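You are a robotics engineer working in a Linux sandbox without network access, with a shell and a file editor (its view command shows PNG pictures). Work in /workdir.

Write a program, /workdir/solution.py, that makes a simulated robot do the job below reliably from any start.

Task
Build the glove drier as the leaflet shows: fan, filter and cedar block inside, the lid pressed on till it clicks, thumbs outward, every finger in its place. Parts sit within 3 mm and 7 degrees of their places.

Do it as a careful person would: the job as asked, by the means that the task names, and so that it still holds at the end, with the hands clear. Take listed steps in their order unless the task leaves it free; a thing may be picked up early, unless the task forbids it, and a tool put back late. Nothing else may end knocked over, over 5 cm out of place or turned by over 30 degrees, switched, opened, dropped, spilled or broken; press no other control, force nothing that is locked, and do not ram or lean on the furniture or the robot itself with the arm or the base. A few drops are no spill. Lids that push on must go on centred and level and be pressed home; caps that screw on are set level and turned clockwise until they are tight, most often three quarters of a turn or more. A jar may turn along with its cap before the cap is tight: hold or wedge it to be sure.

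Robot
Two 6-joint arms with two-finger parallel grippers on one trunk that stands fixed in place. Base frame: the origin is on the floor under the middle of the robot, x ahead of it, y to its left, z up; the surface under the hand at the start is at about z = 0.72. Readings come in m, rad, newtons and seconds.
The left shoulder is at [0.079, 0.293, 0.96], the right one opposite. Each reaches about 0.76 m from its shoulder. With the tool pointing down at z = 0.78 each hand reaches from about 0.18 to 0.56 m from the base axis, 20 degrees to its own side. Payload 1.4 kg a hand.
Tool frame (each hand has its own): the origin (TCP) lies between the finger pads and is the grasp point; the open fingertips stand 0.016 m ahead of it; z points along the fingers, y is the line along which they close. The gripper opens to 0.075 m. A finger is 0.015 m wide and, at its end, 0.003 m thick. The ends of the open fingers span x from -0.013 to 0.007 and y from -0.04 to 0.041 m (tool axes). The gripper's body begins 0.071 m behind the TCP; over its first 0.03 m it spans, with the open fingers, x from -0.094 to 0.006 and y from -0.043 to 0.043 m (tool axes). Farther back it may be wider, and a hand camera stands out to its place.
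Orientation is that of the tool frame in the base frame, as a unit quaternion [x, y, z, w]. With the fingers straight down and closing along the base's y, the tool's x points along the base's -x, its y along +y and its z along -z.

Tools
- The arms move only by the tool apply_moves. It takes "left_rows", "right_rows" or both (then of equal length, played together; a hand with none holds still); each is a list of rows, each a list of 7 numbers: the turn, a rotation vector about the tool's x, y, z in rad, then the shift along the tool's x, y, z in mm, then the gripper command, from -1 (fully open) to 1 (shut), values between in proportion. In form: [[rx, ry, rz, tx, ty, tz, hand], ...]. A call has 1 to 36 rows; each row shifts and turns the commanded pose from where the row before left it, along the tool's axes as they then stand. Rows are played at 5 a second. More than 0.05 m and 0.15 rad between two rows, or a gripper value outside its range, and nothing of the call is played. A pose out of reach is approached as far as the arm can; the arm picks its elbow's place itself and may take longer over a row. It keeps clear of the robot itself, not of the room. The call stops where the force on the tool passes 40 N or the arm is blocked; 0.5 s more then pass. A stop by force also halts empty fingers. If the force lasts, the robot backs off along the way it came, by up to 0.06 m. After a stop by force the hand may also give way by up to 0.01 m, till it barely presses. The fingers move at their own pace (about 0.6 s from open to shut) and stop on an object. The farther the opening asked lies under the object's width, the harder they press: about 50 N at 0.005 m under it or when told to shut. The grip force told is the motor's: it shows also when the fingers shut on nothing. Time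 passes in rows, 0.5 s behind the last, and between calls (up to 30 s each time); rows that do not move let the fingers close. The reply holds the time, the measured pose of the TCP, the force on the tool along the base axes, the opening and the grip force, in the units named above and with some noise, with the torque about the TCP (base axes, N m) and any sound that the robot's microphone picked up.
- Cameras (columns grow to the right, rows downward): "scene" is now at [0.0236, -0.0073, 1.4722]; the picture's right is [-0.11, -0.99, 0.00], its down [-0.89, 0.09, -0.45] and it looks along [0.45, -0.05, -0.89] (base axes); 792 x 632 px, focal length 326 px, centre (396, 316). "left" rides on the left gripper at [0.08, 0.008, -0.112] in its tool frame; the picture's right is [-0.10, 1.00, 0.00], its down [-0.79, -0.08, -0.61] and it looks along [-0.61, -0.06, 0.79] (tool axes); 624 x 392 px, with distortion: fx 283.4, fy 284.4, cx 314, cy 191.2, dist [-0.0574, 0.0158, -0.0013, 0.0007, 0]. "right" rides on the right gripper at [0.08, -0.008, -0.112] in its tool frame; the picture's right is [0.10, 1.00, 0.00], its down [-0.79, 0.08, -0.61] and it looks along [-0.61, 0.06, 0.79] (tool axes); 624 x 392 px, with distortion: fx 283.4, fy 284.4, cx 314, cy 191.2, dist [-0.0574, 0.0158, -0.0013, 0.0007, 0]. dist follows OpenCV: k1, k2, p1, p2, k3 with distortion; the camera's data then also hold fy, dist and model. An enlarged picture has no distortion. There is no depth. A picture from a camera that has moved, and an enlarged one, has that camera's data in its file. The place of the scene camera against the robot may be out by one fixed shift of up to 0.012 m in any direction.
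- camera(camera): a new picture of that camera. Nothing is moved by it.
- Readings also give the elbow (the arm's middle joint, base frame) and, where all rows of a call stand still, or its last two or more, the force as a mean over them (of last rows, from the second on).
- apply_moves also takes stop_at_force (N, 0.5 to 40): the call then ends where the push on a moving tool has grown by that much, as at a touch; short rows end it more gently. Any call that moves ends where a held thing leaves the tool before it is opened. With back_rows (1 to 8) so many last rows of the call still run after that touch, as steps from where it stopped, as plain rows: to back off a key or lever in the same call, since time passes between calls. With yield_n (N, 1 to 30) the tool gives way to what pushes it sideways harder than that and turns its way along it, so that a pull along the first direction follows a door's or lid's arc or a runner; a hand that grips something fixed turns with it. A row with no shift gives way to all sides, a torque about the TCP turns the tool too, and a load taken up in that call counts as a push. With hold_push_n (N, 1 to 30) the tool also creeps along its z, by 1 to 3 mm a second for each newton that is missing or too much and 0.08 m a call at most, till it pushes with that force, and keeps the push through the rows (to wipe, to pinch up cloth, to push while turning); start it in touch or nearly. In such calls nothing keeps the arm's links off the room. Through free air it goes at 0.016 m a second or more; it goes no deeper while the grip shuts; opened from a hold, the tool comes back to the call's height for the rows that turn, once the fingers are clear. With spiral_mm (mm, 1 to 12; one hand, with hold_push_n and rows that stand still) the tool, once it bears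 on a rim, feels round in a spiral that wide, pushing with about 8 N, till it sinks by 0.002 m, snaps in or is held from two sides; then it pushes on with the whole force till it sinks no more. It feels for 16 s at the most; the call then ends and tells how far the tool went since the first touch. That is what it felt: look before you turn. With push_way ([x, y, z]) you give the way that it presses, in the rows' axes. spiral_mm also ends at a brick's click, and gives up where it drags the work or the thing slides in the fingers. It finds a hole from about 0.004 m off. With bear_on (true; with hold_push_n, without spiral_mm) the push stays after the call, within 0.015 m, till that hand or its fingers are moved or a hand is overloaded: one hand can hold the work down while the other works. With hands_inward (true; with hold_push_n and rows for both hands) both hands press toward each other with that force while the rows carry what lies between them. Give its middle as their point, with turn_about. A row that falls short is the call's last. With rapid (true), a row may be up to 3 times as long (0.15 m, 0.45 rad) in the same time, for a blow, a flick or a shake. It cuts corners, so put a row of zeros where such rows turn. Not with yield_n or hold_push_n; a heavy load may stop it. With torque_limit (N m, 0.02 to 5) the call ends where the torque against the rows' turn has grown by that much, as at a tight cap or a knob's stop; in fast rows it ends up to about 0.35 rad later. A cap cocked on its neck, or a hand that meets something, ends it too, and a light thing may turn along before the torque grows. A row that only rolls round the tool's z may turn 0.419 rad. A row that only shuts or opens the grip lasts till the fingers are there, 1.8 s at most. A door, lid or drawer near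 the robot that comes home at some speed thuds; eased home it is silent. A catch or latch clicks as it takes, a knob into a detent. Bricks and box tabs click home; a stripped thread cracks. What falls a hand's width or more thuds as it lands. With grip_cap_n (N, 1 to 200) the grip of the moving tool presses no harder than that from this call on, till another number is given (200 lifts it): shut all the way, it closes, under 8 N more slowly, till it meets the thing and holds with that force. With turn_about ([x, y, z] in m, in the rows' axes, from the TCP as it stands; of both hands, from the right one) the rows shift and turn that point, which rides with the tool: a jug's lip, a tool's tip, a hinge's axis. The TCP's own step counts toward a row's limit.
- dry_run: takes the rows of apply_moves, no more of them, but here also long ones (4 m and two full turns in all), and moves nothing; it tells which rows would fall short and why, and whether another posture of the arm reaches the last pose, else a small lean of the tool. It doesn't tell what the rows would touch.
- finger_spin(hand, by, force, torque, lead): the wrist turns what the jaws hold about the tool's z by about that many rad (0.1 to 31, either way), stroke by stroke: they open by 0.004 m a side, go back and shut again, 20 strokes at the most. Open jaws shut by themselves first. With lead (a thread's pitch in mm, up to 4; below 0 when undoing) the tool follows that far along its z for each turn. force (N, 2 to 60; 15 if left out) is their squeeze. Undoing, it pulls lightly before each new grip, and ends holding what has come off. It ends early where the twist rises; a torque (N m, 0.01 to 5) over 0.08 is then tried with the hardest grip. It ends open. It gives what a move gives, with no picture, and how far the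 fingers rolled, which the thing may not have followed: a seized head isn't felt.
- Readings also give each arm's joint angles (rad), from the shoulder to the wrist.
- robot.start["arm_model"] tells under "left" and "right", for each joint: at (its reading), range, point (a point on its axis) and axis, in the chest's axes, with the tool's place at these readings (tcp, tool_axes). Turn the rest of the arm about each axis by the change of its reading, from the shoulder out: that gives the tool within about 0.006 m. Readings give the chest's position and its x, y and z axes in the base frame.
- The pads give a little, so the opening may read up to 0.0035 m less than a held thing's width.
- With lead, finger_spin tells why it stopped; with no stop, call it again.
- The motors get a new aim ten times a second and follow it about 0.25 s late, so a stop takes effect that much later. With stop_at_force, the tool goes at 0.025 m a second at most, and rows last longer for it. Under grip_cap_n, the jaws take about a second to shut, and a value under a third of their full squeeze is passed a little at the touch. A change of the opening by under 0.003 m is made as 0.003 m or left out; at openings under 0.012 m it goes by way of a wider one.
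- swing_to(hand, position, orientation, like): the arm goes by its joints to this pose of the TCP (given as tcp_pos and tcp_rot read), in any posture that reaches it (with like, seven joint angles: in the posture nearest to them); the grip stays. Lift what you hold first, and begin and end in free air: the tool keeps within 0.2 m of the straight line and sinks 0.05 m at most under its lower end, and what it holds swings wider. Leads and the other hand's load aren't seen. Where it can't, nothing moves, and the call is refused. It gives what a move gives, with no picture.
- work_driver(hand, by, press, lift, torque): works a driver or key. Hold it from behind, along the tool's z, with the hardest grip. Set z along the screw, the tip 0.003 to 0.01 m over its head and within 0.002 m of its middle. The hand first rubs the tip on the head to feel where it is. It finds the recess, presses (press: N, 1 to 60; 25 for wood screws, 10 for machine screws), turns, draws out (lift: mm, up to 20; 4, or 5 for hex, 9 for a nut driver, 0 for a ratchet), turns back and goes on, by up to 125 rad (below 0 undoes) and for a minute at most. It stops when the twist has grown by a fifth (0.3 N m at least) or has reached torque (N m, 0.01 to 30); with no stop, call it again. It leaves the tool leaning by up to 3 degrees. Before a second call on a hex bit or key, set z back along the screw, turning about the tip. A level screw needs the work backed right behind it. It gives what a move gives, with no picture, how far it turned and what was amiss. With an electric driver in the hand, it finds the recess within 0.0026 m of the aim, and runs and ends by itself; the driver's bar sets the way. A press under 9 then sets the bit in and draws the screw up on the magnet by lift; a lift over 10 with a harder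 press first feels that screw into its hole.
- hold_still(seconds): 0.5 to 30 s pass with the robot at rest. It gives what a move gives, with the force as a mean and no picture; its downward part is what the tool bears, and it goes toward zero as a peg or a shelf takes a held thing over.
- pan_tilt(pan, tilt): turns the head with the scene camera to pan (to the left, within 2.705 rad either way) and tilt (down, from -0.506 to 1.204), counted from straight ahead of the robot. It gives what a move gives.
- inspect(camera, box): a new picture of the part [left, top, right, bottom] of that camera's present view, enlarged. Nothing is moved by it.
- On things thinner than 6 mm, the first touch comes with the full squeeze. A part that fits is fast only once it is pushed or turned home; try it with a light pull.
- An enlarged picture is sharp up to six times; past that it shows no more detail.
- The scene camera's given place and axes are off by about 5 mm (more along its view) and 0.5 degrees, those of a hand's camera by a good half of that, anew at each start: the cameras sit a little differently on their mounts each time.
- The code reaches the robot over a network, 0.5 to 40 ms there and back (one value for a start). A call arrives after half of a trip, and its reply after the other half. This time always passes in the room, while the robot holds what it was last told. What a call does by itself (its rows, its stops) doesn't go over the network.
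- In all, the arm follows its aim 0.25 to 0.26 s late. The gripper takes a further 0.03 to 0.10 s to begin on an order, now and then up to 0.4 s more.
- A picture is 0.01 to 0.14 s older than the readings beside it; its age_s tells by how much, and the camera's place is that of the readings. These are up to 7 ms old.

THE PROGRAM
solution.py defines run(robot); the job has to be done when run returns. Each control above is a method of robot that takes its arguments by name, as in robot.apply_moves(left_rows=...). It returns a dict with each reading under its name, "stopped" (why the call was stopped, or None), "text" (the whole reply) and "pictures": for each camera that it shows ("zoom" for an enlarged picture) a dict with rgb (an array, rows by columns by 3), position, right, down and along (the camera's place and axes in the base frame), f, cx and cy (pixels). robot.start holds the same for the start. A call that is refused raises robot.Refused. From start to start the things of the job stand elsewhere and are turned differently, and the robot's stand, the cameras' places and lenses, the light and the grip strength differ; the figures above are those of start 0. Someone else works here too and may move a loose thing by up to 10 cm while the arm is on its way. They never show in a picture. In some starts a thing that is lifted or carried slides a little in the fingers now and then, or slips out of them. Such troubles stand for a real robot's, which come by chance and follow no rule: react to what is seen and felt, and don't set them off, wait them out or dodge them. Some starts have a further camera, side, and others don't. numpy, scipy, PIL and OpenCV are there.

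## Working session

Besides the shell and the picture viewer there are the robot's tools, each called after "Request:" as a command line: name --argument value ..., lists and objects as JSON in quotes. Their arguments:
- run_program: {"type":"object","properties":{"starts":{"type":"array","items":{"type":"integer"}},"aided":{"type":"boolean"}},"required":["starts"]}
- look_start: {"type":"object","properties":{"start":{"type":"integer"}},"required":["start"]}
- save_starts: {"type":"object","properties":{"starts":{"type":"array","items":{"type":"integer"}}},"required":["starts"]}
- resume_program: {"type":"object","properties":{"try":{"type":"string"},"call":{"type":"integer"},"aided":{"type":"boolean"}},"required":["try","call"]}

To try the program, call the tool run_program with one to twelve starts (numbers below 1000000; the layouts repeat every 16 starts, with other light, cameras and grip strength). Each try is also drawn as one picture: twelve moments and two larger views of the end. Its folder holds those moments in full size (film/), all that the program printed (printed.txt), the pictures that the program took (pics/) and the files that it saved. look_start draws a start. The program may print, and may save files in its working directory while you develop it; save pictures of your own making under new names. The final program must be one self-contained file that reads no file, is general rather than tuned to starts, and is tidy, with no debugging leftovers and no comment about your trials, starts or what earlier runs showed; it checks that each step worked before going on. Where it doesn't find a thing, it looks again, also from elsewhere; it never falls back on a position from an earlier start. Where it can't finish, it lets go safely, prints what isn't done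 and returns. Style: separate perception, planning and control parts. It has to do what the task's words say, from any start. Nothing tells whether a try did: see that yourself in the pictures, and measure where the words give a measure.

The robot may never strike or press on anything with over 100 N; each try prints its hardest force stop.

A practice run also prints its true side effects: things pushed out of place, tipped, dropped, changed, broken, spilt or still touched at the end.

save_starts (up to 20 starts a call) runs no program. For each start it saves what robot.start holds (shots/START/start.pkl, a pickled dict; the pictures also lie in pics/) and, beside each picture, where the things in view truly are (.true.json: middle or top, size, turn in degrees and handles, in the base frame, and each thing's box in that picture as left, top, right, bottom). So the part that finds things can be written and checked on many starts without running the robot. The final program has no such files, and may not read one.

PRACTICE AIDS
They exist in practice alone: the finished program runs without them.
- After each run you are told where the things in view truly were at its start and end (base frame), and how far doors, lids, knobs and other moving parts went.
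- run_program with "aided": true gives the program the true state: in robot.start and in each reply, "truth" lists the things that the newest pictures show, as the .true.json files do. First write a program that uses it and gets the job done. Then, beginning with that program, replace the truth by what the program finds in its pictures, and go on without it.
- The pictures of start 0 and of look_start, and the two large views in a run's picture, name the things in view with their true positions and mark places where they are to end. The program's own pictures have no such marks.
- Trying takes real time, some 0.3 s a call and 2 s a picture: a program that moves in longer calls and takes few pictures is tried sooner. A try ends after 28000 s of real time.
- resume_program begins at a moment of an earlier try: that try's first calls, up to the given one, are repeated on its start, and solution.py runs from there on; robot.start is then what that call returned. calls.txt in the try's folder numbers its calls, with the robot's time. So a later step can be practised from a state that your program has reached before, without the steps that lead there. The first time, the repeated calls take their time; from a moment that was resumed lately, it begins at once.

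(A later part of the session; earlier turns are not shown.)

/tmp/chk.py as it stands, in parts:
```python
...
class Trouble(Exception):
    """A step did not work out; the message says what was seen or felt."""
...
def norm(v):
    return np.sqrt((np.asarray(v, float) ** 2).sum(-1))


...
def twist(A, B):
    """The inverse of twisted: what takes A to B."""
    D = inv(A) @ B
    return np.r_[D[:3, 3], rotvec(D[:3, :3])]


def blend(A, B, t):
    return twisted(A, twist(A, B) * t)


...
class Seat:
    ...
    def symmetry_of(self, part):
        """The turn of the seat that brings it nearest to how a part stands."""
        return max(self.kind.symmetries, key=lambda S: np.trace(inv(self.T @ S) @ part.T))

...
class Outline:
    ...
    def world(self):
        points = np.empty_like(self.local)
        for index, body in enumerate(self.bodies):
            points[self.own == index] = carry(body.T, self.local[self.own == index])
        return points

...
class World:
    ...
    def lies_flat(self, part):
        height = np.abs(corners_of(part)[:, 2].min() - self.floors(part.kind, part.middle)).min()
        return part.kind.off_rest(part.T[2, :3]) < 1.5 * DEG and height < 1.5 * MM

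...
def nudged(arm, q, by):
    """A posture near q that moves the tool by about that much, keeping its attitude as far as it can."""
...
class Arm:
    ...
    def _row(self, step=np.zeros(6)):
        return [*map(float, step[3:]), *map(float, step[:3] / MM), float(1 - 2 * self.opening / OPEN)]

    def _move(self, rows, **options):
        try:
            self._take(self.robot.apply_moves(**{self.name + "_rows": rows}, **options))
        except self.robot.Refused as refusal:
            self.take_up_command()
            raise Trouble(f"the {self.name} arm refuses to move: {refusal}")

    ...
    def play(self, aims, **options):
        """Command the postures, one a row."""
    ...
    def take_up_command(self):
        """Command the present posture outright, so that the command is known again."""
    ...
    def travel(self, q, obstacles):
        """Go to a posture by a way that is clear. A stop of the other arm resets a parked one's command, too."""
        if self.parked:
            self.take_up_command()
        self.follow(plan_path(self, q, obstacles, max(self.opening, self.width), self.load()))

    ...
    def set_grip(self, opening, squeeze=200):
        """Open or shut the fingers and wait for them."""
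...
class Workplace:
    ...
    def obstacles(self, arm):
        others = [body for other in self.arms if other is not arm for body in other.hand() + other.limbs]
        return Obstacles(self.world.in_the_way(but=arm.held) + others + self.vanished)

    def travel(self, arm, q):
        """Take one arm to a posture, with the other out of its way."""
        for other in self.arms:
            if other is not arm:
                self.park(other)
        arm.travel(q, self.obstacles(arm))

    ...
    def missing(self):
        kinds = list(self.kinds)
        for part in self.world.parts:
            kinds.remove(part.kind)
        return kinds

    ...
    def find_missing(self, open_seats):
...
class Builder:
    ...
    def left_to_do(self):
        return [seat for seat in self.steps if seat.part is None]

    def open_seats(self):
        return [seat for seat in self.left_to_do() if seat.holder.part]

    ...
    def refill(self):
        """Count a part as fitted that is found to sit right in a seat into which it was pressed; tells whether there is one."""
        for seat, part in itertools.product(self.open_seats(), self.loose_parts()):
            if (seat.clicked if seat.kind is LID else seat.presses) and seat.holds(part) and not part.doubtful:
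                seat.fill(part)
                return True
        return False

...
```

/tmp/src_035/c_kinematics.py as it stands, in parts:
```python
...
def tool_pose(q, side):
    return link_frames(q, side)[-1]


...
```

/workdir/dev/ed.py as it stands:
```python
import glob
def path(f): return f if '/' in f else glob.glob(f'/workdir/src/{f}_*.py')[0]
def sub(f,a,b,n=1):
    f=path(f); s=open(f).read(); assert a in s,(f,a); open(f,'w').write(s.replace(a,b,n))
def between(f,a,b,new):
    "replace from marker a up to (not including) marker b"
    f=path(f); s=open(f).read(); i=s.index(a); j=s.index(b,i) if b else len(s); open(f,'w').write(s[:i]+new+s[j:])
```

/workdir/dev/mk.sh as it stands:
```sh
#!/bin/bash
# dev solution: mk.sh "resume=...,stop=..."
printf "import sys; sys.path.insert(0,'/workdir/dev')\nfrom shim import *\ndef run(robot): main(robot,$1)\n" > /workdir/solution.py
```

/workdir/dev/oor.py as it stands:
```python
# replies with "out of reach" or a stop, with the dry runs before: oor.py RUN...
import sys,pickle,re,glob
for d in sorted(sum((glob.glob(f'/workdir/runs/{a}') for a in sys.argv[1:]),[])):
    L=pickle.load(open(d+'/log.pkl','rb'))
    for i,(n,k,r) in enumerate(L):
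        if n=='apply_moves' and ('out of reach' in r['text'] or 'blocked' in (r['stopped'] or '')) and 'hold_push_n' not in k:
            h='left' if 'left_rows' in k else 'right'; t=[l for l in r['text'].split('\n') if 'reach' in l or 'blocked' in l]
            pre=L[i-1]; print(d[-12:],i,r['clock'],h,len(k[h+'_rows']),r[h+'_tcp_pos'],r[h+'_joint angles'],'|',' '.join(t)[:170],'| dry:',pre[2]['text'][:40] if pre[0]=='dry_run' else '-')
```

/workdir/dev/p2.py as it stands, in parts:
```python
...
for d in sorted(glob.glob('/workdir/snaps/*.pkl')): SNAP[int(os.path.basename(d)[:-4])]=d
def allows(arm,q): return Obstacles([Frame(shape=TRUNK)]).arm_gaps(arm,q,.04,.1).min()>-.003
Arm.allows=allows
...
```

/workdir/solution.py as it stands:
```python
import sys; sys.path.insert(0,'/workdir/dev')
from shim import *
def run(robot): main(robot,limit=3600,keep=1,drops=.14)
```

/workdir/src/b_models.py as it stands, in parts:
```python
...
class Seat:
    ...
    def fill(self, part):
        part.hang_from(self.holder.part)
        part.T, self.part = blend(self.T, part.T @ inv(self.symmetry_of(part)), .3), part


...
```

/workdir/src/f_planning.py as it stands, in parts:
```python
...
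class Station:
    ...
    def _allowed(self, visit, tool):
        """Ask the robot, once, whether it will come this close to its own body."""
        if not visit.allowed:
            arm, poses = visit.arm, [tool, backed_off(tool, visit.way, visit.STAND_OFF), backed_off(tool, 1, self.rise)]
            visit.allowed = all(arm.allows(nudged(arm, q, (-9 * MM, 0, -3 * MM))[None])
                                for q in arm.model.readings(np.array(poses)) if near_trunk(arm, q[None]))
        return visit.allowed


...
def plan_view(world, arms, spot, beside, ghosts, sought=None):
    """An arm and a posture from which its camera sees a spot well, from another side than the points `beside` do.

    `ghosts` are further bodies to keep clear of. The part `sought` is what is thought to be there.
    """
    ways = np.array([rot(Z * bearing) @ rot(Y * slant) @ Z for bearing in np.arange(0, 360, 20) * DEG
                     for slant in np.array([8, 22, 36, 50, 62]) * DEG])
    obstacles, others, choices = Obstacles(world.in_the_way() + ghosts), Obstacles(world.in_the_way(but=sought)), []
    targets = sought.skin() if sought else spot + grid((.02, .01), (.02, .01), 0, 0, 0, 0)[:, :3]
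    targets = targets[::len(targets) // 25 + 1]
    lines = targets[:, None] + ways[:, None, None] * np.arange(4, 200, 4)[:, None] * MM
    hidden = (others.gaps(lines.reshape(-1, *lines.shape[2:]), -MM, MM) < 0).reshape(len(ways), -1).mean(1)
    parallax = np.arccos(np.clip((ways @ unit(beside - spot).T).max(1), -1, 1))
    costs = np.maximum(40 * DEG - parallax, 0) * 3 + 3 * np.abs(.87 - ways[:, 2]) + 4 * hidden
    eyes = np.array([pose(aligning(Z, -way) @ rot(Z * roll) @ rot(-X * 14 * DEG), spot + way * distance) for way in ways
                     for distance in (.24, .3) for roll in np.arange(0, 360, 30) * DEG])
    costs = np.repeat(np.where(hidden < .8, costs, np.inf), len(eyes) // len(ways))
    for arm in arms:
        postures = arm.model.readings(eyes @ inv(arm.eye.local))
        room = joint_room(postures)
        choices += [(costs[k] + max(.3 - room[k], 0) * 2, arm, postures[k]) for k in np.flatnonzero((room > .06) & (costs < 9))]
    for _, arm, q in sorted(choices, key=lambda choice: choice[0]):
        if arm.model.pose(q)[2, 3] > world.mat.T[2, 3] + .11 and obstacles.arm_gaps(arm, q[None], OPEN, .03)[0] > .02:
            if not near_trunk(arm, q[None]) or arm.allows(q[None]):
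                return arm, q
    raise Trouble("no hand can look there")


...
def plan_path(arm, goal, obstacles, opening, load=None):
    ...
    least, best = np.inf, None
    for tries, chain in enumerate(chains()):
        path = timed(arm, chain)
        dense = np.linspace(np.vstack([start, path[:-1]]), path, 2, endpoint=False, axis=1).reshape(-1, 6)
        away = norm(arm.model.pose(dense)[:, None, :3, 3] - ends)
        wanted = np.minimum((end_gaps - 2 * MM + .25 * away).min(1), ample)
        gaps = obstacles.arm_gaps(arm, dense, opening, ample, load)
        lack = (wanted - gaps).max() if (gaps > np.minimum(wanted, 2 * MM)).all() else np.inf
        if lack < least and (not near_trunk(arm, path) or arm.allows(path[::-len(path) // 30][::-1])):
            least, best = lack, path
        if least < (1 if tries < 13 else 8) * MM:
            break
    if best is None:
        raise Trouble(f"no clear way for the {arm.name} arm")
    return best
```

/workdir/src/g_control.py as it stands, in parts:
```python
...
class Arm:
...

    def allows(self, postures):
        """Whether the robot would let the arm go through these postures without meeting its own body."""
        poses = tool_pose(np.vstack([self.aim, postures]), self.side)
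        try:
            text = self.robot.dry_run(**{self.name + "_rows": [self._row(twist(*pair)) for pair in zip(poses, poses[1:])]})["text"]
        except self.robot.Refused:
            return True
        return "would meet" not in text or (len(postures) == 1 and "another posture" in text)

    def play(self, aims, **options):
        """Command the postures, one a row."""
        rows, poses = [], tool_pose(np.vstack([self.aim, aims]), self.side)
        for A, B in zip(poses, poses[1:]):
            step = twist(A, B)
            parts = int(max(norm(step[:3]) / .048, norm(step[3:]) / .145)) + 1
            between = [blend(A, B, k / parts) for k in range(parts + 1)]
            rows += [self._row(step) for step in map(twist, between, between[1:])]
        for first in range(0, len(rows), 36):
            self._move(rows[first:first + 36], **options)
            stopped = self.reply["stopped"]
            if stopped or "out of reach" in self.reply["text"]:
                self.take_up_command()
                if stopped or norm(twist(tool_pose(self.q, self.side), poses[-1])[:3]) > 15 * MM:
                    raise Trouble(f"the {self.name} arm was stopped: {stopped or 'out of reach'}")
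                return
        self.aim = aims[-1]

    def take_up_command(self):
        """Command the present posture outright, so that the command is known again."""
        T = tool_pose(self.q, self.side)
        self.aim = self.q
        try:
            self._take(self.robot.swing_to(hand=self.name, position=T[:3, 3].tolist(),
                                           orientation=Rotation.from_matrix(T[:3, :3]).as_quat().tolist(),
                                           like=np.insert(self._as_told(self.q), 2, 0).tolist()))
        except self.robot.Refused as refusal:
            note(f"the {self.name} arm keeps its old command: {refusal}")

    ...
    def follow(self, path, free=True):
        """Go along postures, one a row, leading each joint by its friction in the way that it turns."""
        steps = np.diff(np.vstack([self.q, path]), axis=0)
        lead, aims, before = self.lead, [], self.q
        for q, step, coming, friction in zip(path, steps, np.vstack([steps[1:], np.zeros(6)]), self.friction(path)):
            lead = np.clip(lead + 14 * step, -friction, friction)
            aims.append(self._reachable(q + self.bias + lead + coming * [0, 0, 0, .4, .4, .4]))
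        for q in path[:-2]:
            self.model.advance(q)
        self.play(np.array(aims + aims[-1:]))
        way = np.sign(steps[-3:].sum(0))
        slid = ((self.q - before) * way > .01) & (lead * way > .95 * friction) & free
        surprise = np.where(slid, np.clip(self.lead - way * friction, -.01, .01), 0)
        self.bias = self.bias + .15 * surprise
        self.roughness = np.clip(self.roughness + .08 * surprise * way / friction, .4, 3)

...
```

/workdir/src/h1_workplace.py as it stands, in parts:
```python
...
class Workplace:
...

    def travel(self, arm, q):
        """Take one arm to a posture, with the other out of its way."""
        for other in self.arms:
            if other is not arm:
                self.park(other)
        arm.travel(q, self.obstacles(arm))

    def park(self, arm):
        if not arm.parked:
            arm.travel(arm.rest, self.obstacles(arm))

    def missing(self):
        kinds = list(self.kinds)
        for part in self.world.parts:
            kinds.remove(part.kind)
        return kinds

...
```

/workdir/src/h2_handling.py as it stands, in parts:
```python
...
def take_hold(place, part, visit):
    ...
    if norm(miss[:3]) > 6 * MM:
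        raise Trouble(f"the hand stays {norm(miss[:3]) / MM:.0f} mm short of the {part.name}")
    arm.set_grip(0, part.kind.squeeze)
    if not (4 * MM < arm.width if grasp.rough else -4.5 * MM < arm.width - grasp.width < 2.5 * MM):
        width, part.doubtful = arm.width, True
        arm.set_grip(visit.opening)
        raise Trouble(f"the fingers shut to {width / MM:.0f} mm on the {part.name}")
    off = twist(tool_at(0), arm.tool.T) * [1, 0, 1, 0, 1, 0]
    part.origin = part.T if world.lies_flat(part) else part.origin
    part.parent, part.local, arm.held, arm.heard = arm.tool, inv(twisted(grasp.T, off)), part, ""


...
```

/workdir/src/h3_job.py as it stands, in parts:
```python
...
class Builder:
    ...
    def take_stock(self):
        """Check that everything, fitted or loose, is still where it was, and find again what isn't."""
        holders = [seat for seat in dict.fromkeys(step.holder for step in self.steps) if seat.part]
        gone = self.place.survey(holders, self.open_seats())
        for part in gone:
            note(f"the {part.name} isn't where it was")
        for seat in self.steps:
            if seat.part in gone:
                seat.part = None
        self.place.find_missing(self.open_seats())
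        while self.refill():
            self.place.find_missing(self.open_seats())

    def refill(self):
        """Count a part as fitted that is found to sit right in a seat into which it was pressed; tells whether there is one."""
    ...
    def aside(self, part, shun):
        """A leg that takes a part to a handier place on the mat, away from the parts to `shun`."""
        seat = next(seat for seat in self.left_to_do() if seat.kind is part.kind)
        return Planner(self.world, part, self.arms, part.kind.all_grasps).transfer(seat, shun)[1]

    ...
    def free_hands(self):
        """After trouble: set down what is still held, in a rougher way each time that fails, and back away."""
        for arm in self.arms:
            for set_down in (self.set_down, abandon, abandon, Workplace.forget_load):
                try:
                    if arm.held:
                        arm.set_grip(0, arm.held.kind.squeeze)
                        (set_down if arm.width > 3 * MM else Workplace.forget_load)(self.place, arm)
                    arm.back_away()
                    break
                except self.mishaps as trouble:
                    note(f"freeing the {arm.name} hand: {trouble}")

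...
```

```bash
cd /workdir; cat > /tmp/fx.py <<'EOF'
import sys; sys.path.insert(0,'dev')
from ed import *
# A
sub('g','''    def allows(self, postures):
        """Whether the robot would let the arm go through these postures without meeting its own body."""
        poses =''','''    def allows(self, postures, opening):
        """Whether the robot would let the arm go through these postures without meeting its own body.

        It judges by the fingers as they stand, so an empty hand first takes on the opening in question.
        """
        if not self.held and abs(self.width - opening) > 3 * MM:
            self.set_grip(opening)
        poses =''')
sub('f','arm.allows(nudged(arm, q, (-9 * MM, 0, -3 * MM))[None])','arm.allows(nudged(arm, q, (-9 * MM, 0, -3 * MM))[None], visit.opening)')
sub('f','arm.allows(q[None])','arm.allows(q[None], arm.opening)')
sub('f','arm.allows(path[::-len(path) // 30][::-1])','arm.allows(path[::-len(path) // 30][::-1], arm.opening)')
sub('/workdir/dev/p2.py','def allows(arm,q)','def allows(arm,q,o=0)')
# B
between('h1','    def travel(self, arm, q):','    def missing(self):','''    def travel(self, arm, q):
        """Take one arm to a posture, with the other out of its way."""
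        self.park(but=arm)
        arm.travel(q, self.obstacles(arm))

    def park(self, but=None):
        for arm in self.arms:
            if arm is not but and not arm.parked:
                arm.travel(arm.rest, self.obstacles(arm))

''')
sub('h1','''        for arm in self.arms:
            self.park(arm)
        base, earlier''','''        self.park()
        base, earlier''')
sub('h3','''        while self.refill():
            self.place.find_missing(self.open_seats())
''','''        while self.refill():
            self.place.find_missing(self.open_seats())
        self.place.park()
''')
# D
sub('b','''        part.T, self.part = blend(self.T, part.T @ inv(self.symmetry_of(part)), .3), part''','''        part.T, part.doubtful, self.part = blend(self.T, part.T @ inv(self.symmetry_of(part)), .3), False, part''')
sub('h2','''    part.origin = part.T if world.lies_flat(part) else part.origin
''','''    part.origin, part.doubtful = part.T if world.lies_flat(part) else part.origin, False
''')
sub('h3','''        seat = next(seat for seat in self.left_to_do() if seat.kind is part.kind)
''','''        seat = min((seat for seat in self.steps if seat.kind is part.kind), key=lambda seat: seat.part is not None)
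''')
EOF
python3 /tmp/fx.py; grep -n "park(" -r src dev/*.py; python3 dev/oor.py '036*' '037*' | cut -c1-330 | head -30
```

```text
src/h1_workplace.py:20:        self.park(but=arm)
src/h1_workplace.py:23:    def park(self, but=None):
src/h1_workplace.py:95:        self.park()
src/h3_job.py:69:        self.place.park()
dev/base.py:133:def park(h): return np.array([.45*SIDE[h],-.15,1.8,1.48,np.pi/2,.1*SIDE[h]])
dev/s1.py:10:        q=np.array([.3*side,-.1,1.6,1.45,np.pi/2,.3*side] if s>16 else B.park('left' if side>0 else 'right')); F=link_frames(q,side)
dev/sol_insert.py:7:        for arm in b.arms: b.park(arm)
dev/t3.py:14:    G=np.array([grav(q,h) for q in Q]); S=np.sign(np.diff(np.vstack([B.park(h),Q]),axis=0))
/036_start97 541 546.6 right 26 [0.2438, 0.2214, 0.8173] [1.229, 1.035, 0.0, 0.934, 0.757, 1.555, -0.012] | stopped in row 26 (right hand): the arm was blocked (arm near the robot's body); the commanded pose is now the measured one | dry: every row is in reach
/036_start97 642 632.5 right 26 [0.247, 0.2161, 0.8181] [1.218, 1.016, 0.0, 0.967, 0.745, 1.553, -0.014] | stopped in row 25 (right hand): the arm was blocked (arm near the robot's body); the commanded pose is now the measured one | dry: every row is in reach
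037_start100 403 443.9 right 5 [0.2102, 0.1871, 0.7978] [1.199, 1.03, 0.0, 1.014, 0.857, 1.251, -0.372] | right hand out of reach, approached as far as the arm can: row 2 (row 2: the arm would meet the robot's body; short by 0.004 m and 0.0 rad) | dry: -
037_start100 619 564.2 left 7 [0.2093, 0.2182, 0.7761] [0.257, 0.244, 0.0, 2.531, 0.602, 1.072, -1.435] | left hand out of reach, approached as far as the arm can: row 3 (row 3: the arm would meet the robot's body; short by 0.005 m and 0.0 rad) | dry: -
037_start100 889 664.2 left 4 [0.2179, 0.1925, 0.8023] [0.841, 0.579, 0.0, 2.084, 0.965, 1.738, -0.433] | left hand out of reach, approached as far as the arm can: row 2 (row 2: the arm would meet the robot's body; short by 0.012 m and 0.017 rad) | dry: -
037_start101 264 243.7 left 11 [0.3748, -0.2707, 0.8346] [1.201, 1.18, 0.0, 0.834, 0.295, 2.244, 0.515] | stopped in row 11 (left hand): the arm was blocked; the commanded pose is now the measured one | dry: -
037_start101 268 248.6 left 7 [0.3751, -0.2699, 0.8564] [1.199, 1.154, 0.0, 0.798, 0.363, 2.243, 0.515] | stopped in row 7 (left hand): the arm was blocked; the commanded pose is now the measured one | dry: -
037_start105 707 708.0 right 5 [0.2212, 0.2168, 0.7965] [1.246, 1.014, 0.0, 1.058, 0.679, 1.407, -0.36] | right hand out of reach, approached as far as the arm can: row 1 (row 1: the arm would meet the robot's body; short by 0.01 m and 0.017 rad) | dry: -
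```

```bash
cd /workdir; cat > /tmp/fx.py <<'EOF'
import sys; sys.path.insert(0,'dev')
from ed import *
between('g','    def play(self, aims, **options):','    def take_up_command(self):','''    def play(self, aims, goal=None, **options):
        """Command the postures, one a row; tells whether all were played. To be held up just short of the goal is no harm."""
        rows, poses = [], tool_pose(np.vstack([self.aim, aims]), self.side)
        for A, B in zip(poses, poses[1:]):
            step = twist(A, B)
            parts = int(max(norm(step[:3]) / .048, norm(step[3:]) / .145)) + 1
            between = [blend(A, B, k / parts) for k in range(parts + 1)]
            rows += [self._row(step) for step in map(twist, between, between[1:])]
        for first in range(0, len(rows), 36):
            self._move(rows[first:first + 36], **options)
            stopped = self.reply["stopped"]
            if stopped or "out of reach" in self.reply["text"]:
                self.take_up_command()
                short = twist(*tool_pose(np.array([self.q, aims[-1] if goal is None else goal]), self.side))
                if norm(short[:3]) > 15 * MM or norm(short[3:]) > 10 * DEG or (stopped and "blocked" not in stopped):
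                    raise Trouble(f"the {self.name} arm was stopped: {stopped or 'out of reach'}")
                return False
        self.aim = aims[-1]
        return True

''')
sub('g','''        self.play(np.array(aims + aims[-1:]))
        way = np.sign(steps[-3:].sum(0))
        slid = ((self.q - before) * way > .01) & (lead * way > .95 * friction) & free
''','''        free &= self.play(np.array(aims + aims[-1:]), path[-1])
        way = np.sign(steps[-3:].sum(0))
        slid = ((self.q - before) * way > .01) & (lead * way > .95 * friction) & free
''')
EOF
python3 /tmp/fx.py; grep -n "\.play(" -r src dev/shim.py dev/inject.py; cat dev/shim.py | head -120; grep -n "def tool_pose" -A8 src/c_kinematics.py
```

```text
src/g_control.py:150:        free &= self.play(np.array(aims + aims[-1:]), path[-1])
src/g_control.py:161:        self.play(self._reachable(self.q + self.bias + way * lead)[None])
src/g_control.py:216:        self.play(self._reachable(np.linspace(start, start + step, rows + 1)[1:]))
src/g_control.py:226:        self.play(self._reachable(self.aim + step * middle + np.outer(shares, swing)))
src/g_control.py:240:        self.play(np.linspace(self.aim, self._reachable(self.q + self.bias + bend), 6)[1:])
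src/g_control.py:250:        self.play(np.array([self.aim] * 2), grip_cap_n=squeeze)
src/g_control.py:255:            self.play(np.array([self.aim]))
# dev harness: logging, overlay pictures, checkpoints
import sys; sys.path.insert(0,'/workdir/dev')
import dv,os,traceback
from dv import *
LOG=open('log.txt','a',buffering=1) if '/runs/' in os.getcwd() else sys.stdout; RB=[None]
def log(*a): print(*a,file=LOG)
def clock(): return RB[0].last.get('clock',0)
def note2(*a): log(f'!! t={clock():.0f}',*a)
dv.note=note2
TK={'glove drier lid':LID,'glove drier base':BASE,'fan wheel':FAN,'air filter':FILTER,'cedar block':CEDAR,'wrist tube':WRIST_TUBE,'drier palm':PALM,'little finger tube':LITTLE,'medium finger tube':MEDIUM,'long finger tube':LONG,'thumb tube':THUMB}
ORIG={}; PICS=[]; N=[0]; CUR=[None]
def wrap(owner,name):
    def deco(f):
        old=getattr(owner,name); ORIG.setdefault((owner,name),old); setattr(owner,name,lambda *a,**k:f(old,*a,**k))
    return deco
def r1(v,k=1000): return '['+' '.join(f'{x*k:.1f}' for x in np.atleast_1d(v))+']'
@wrap(Arm,'picture')
def _(old,*a): v=old(*a); PICS.append(v); return v
@wrap(Head,'picture')
def _(old,*a): v=old(*a); PICS.append(v); return v
def vs_truth(p):
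    tru=RB[0].last.get('truth'); c=[t for t in tru or [] if TK.get(t['name']) is getattr(p,'kind',0)]
    if not c: return ''
    t=min(c,key=lambda t:norm(t['centre']-p.middle))
    return f"e-t{r1(p.middle-t['centre'])} y{t.get('yaw')} t{t.get('tilt',0)}" if norm(t['centre']-p.middle)<.05 else ''
def state():
    f=CUR[0]
    if f is None or f.arm.held is not f.part: return ''
    D=inv(f.T)@f.part.T@inv(f.visit.symmetry); return f"p{r1(D[:3,3])} r{r1(rotvec(D[:3,:3]),1/DEG)}"
@wrap(dv,'look')
def _(old,world,arm,focus=None,priors=(),head=None,unheeded=None):
    PICS.clear(); T0=arm.tool.T; p=priors[0].frame if priors else None; L0=p and p.local
    os.makedirs('lk',exist_ok=True); c0=sum(bool(l[2].get('pictures')) for l in RB[0].log); dump((world,arm,focus,priors,head,CUR[0] and CUR[0].part is p and getattr(CUR[0],'seat',None)),RB[0],f'lk/{N[0]+1:03d}.pkl',light=True)
    r=old(world,arm,focus,priors,head,unheeded); N[0]+=1
    pickle.dump(([(c0+k,v.f,v.centre) for k,v in enumerate(PICS)],RB[0].last.get('truth'),sys._getframe(2).f_code.co_qualname,sys._getframe(3).f_code.co_qualname),open(f'lk/{N[0]:03d}.pkl','ab'))
    os.makedirs('ov',exist_ok=True); tr=[world.mat]+world.parts
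    ims=[draw(v,tr,world.bodies()+arm.hand()+arm.limbs,most=160) for v in PICS]; show(sheet([cv2.resize(i,None,fx=388/i.shape[0],fy=388/i.shape[0],interpolation=cv2.INTER_AREA) for i in ims],3),f'ov/{N[0]:03d}.jpg')
    a=np.array(list(r.values())); d=twist(T0,arm.tool.T)
    log(f'   [{N[0]}] tool {norm(d[:3])*1e3:.1f}/{norm(d[3:])/DEG:.1f} ag {a[:,0]@a[:,1]/a[:,1].sum():.2f}',*([f'{r[p][0]:.2f}/{r[p][1]:.0f} d {norm(twist(L0,p.local)[:3])*1e3:.1f}/{norm(twist(L0,p.local)[3:])/DEG:.1f}',state(),vs_truth(p)] if p else []))
    return r
@wrap(Placing,'approach')
def _(old,s): CUR[0]=s; return old(s)
@wrap(Arm,'push')
def _(old,s,way,force,rows,**k):
    before=state(); n=len(RB[0].log); r=old(s,way,force,rows,**k); rep=RB[0].log[n][2]
    log('  ','spiral' if k else 'push',force,before,'->',state(),rep[s.name+'_wrist_force'],s.heard,(rep['stopped'] or '')[:50] if k and 'sank' not in (rep['stopped'] or '') else ''); return r
@wrap(Builder,'choose')
def _(old,s,seat):
    t=time.process_time(); part,leg=old(s,seat); g=leg[0].grasp.T
    log(f'== {seat.name} t={clock():.0f} {part.name}@{r1(part.middle)} {leg[0].arm.name} z{r1(g[:3,2],1)} y{r1(g[:3,1],1)}','PINCH' if leg[2] is None else '' if leg[1] is None else 'STOP'+r1(leg[1][:3,3])+r1(leg[1][2,:3],1),f'cpu {time.process_time()-t:.0f}'); return part,leg
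@wrap(Fitting,'check')
def _(old,s):
    T=s.seat.T
    try: old(s)
    finally: log('   seated',r1(np.array(s.seat.misfit(s.part))*[1,1,1e-3/DEG]))
@wrap(Workplace,'_look_closer')
def _(old,s,spot,seats,instead):
    if clock()>LIMIT[0]: raise Done()
    known=list(s.world.parts); r=old(s,spot,seats,instead); new=[p for p in s.world.parts if p not in known]
    log('  closer',r1(spot),*[p.name for p in instead],'->',*[f'{p.name}{"?"*int(p.doubtful)} {p.merit:.2f} {r1(p.middle)} tilt {np.arccos(p.T[2,2])/DEG:.0f} {vs_truth(p)}' for p in new])
    show(draw(r.view,s.world.parts,s.world.bodies(),most=160),f'ov/{N[0]:03d}c.jpg'); return r
@wrap(Survey,'confirms')
def _(old,s,part,earlier):
    r=old(s,part,earlier); ra,se=s.rate(part)
    if not r or (ra<.5 and se>.3): log('  confirms',part.name,r,round(ra,2),round(se,2))
    return r
@wrap(Builder,'take_stock')
def _(old,s):
    CUR[0]=None; k=len(s.steps)-len(s.left_to_do())
    if k!=getattr(s,'ck',-1): s.ck=k; checkpoint(s,RB[0],k)
    if k>=STOP[0] or clock()>LIMIT[0]: raise Done()
    try: old(s)
    finally:
        o=s.place.overview; px=o.view.project(carry(s.world.mat.T,box((-.3,.26),.62,(0,0)))); lo=np.maximum(px.min(0),0).astype(int); hi=px.max(0).astype(int)
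        show(draw(o.view,s.world.parts,s.world.bodies(),gamma=1,most=100)[lo[1]:hi[1],lo[0]:hi[0]],f'ov/{N[0]:03d}s.jpg')
@wrap(Builder,'free_hands')
def _(old,s):
    TROUBLES[0]-=1
    if sys.exc_info()[0] not in (None,Trouble): log('Error',traceback.format_exc())
    if TROUBLES[0]<0: raise Done()
    old(s)
LIMIT=[9e9]; STOP=[99]; TROUBLES=[99]
class Done(BaseException): pass
@wrap(Workplace,'_find')
def _(old,s,survey,seats,**k):
    if KEEP[0] and s.missing(): os.makedirs('ov',exist_ok=True); dump((survey,s.missing(),seats,k,RB[0].last.get('truth')),RB[0],f'ov/{N[0]:03d}{"c" if survey.witness else "s"}.pkl')
    known=list(s.world.parts); miss=s.missing(); old(s,survey,seats,**k)
    if miss and not survey.witness:
        b=s.world.all_of(BASE)[0]; tru=RB[0].last.get('truth') or []; tb=[t for t in tru if TK.get(t['name']) is BASE]; off=(b.middle-tb[0]['centre'])*[1,1,0] if tb else 0
        for t in tru:
            if TK.get(t['name']) in miss and not any(p.kind is TK[t['name']] and norm(p.middle-t['centre']-off)<.012 for p in known): log('  TRUE',t['name'],r1(t['centre']+off),'rel',r1(t['centre']+off-b.T[:3,3]),'tilt',t.get('tilt',0))
        log('  over',*[f'{p.name} {p.merit:.2f} {r1(p.middle)} tilt {np.arccos(p.T[2,2])/DEG:.0f}' for p in s.world.parts if p not in known])
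KEEP=[0]
def checkpoint(b,rb,tag):
    dump((b,rb.first,rb.offset+len(rb.log)-1),rb,f'ck_{tag}.pkl')
    print(tag,rb.offset+len(rb.log)-1,file=open('ck.txt','a'))
def dump(x,rb,name,light=False):
    class P(pickle.Pickler):
        def persistent_id(s,o):
            if o is rb: return 'robot'
            if isinstance(o,type) and o.__name__=='Refused': return 'g:Trouble'
            if isinstance(o,View): o._blurred={}
            if isinstance(o,Survey): o._maps={}
            if light and (isinstance(o,np.ndarray) and o.dtype==np.uint8 and o.ndim==3 or isinstance(o,(Survey,Workplace))): return 'robot'
            if light and isinstance(o,Shape): o._skins={} if o.reach>.3 else o._skins
            if isinstance(o,(Kind,Shape)):
                for k,v in vars(dv).items():
                    if v is o: return 'g:'+k
                    if isinstance(v,Kind) and v.shape is o: return 's:'+k
    with open(name,'wb') as f: P(f).dump(x)
def load(path,rb=None):
    class U(pickle.Unpickler):
        def persistent_load(s,p): return rb if p=='robot' else getattr(dv,p[2:]) if p[0]=='g' else getattr(dv,p[2:]).shape
    f=open(path,'rb'); x=U(f).load(); REST[0]=f; return x
REST=[None]
Survey.change=None; Survey.stood=[]; Survey._maps={}; Part.merit=0; Part.floor=None; Part.rivals=[]; Workplace.complete=None; Grasp.rough=False; Workplace.vanished=[]; Part.origin=None
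def restore(rb,path):
    b,first,call=load(path,rb)
    for x in b.steps: x.__dict__.setdefault('presses',0); x.__dict__.setdefault('clicked',False)
    for x in b.arms: x.heard=''
34:def tool_pose(q, side):
35-    return link_frames(q, side)[-1]
36-
37-
38-def joint_angles(T, side):
39-    """The joint angles that put the tool at poses of shape (..., 4, 4); NaN where out of reach."""
40-    wrist = T[..., :3, 3] - T[..., :3, :3] @ HAND - (.06, .3 * side, .96)
41-    q1 = np.arctan2(wrist[..., 1], wrist[..., 0])
42-    R = turns(Z, -q1) @ T
```

```bash
cd /workdir; cat > /tmp/fx.py <<'EOF'
import sys; sys.path.insert(0,'dev')
from ed import *
sub('h3','''        self.place.park()
''','''        self.place.stand_by()
''')
sub('h1','''    def missing(self):''','''    def stand_by(self):
        """Park the arms with their commands known, which is what the robot's dry runs start from."""
        self.park()
        for arm in self.arms:
            arm.take_up_command()

    def missing(self):''')
EOF
python3 /tmp/fx.py; sed -n 120,160p dev/shim.py; cat dev/pall.sh; du -sh runs/* | sort -h | tail -22; df -h /workdir | tail -1
```

```text
    for x in b.arms: x.heard=''
    b.__dict__.setdefault('errands',6)
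    if rb: rb.start=rb.first=first; rb.offset=call
    return b
def main(robot,resume=None,stop=99,troubles=99,then=None,limit=2400,keep=0,drops=0,first=0):
    if drops: import inject; inject.arm(drops,first,robot)
    LIMIT[0]=limit; KEEP[0]=keep
    rb=RB[0]=B.Rec(robot); rb.first=robot.start; rb.offset=0; STOP[0]=stop; TROUBLES[0]=troubles; t=time.time()
    try:
        if resume:
            b=restore(rb,'/workdir/runs/'+resume); os.makedirs('ov',exist_ok=True)
            then(b) if then else b.carry_on()
        else: dv.run(rb)
    except Done: pass
    except Exception: log(traceback.format_exc()); print(traceback.format_exc()[-500:])
    log(f'END t={clock():.0f} real {time.time()-t:.0f} cpu {time.process_time():.0f}',{k:(n,round(x)) for k,(n,x) in B.TIMES.items()}); rb.save()
JL=[None]
def jlog(*a):
    if LOG is not sys.stdout:
        JL[0]=JL[0] or open('joints.txt','a',buffering=1); print(*a,file=JL[0])
def ri(v,k=1000): return ' '.join(f'{x*k:4.0f}' for x in v)
@wrap(Arm,'nudge')
def _(old,s,step):
    q=s.q; old(s,step); jlog(f'{clock():.0f} step',ri(step),'|lead',ri(s.aim-q-s.bias),'|went',ri(s.q-q))
@wrap(Arm,'settle')
def _(old,s,tool,point,*a,**k):
    m=lambda:ri(carry(s.tool.T,point)-carry(tool,point))+f' {norm(twist(tool,s.tool.T)[3:])/DEG:.1f}'
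    m0=m(); n=len(RB[0].log); r=old(s,tool,point,*a,**k); jlog(f'{clock():.0f} SETTLE {s.name[0]} {int(r)} n {len(RB[0].log)-n} q2 {s.q[2]:.2f} from',m0,'to',m(),'fr',ri(s.friction(s.q)),'bias',ri(s.bias)); return r
@wrap(Arm,'bear')
def _(old,s,*a):
    old(s,*a); log('   bear',state(),s.reply[s.name+'_wrist_force'],s.reply[s.name+'_moment'],s.reply.get('heard') or '')
#!/bin/bash
cd /workdir; echo "$@" | tr ' ' '\n' | xargs -P2 -I{} sh -c 'OMP_NUM_THREADS=1 timeout 500 python dev/p2.py {} > /tmp/p2_{}.txt 2>&1'; for l in "$@"; do tail -14 /tmp/p2_$l.txt | cut -c1-220; done
409M	runs/036_start95
417M	runs/036_start99
543M	runs/034_start87
558M	runs/034_start81
560M	runs/034_start80
708M	runs/031_start64
774M	runs/034_start82
846M	runs/033_start76
1.0G	runs/037_start102
1.4G	runs/037_start106
1.5G	runs/037_start100
1.5G	runs/037_start101
1.6G	runs/034_start84
1.7G	runs/037_start103
1.8G	runs/034_start85
2.1G	runs/034_start83
2.1G	runs/037_start105
2.8G	runs/033_start75
2.8G	runs/033_start77
3.6G	runs/034_start86
5.5G	runs/037_start104
5.6G	runs/037_start107
/dev/vda        252G   50G   32G  62% /
```

```bash
cd /workdir; rm -rf runs/037_start10[457] runs/034_start8[3456] runs/033_start7[57]; for d in runs/037_* runs/036_* runs/034_* runs/033_* runs/031_*; do rm -rf $d/pics $d/ck_[1-9]*.pkl; done; df -h /workdir | tail -1; dev/mk.sh "limit=3600,keep=1"; cat solution.py; timeout 500 dev/pall.sh 4 9
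```

```text
/dev/vda        252G   19G   63G  23% /
import sys; sys.path.insert(0,'/workdir/dev')
from shim import *
def run(robot): main(robot,limit=3600,keep=1)
L4 stops 2 cpu 47
   cedar block [196.7 -238.8 741.0] up[-0.0 0.0 1.0] 10.2 r50~>Z | 2.3 r30
   fan [200.9 210.6 741.0] up[0.0 0.0 1.0] 8.9 l56*~
   right palm [395.7 -554.5 734.0] up[1.0 0.0 -0.0] 15.4 r61*>X | 7.4 r33*
L9 stops 2 cpu 39
   filter [229.3 -277.0 744.0] up[-0.0 -0.0 1.0] 14.7 r8*~>Z | 0.1 r8
   right little finger [555.3 248.8 727.4] up[1.0 -0.0 0.0] 12.6 l15*>X | 4.6 r15*
```

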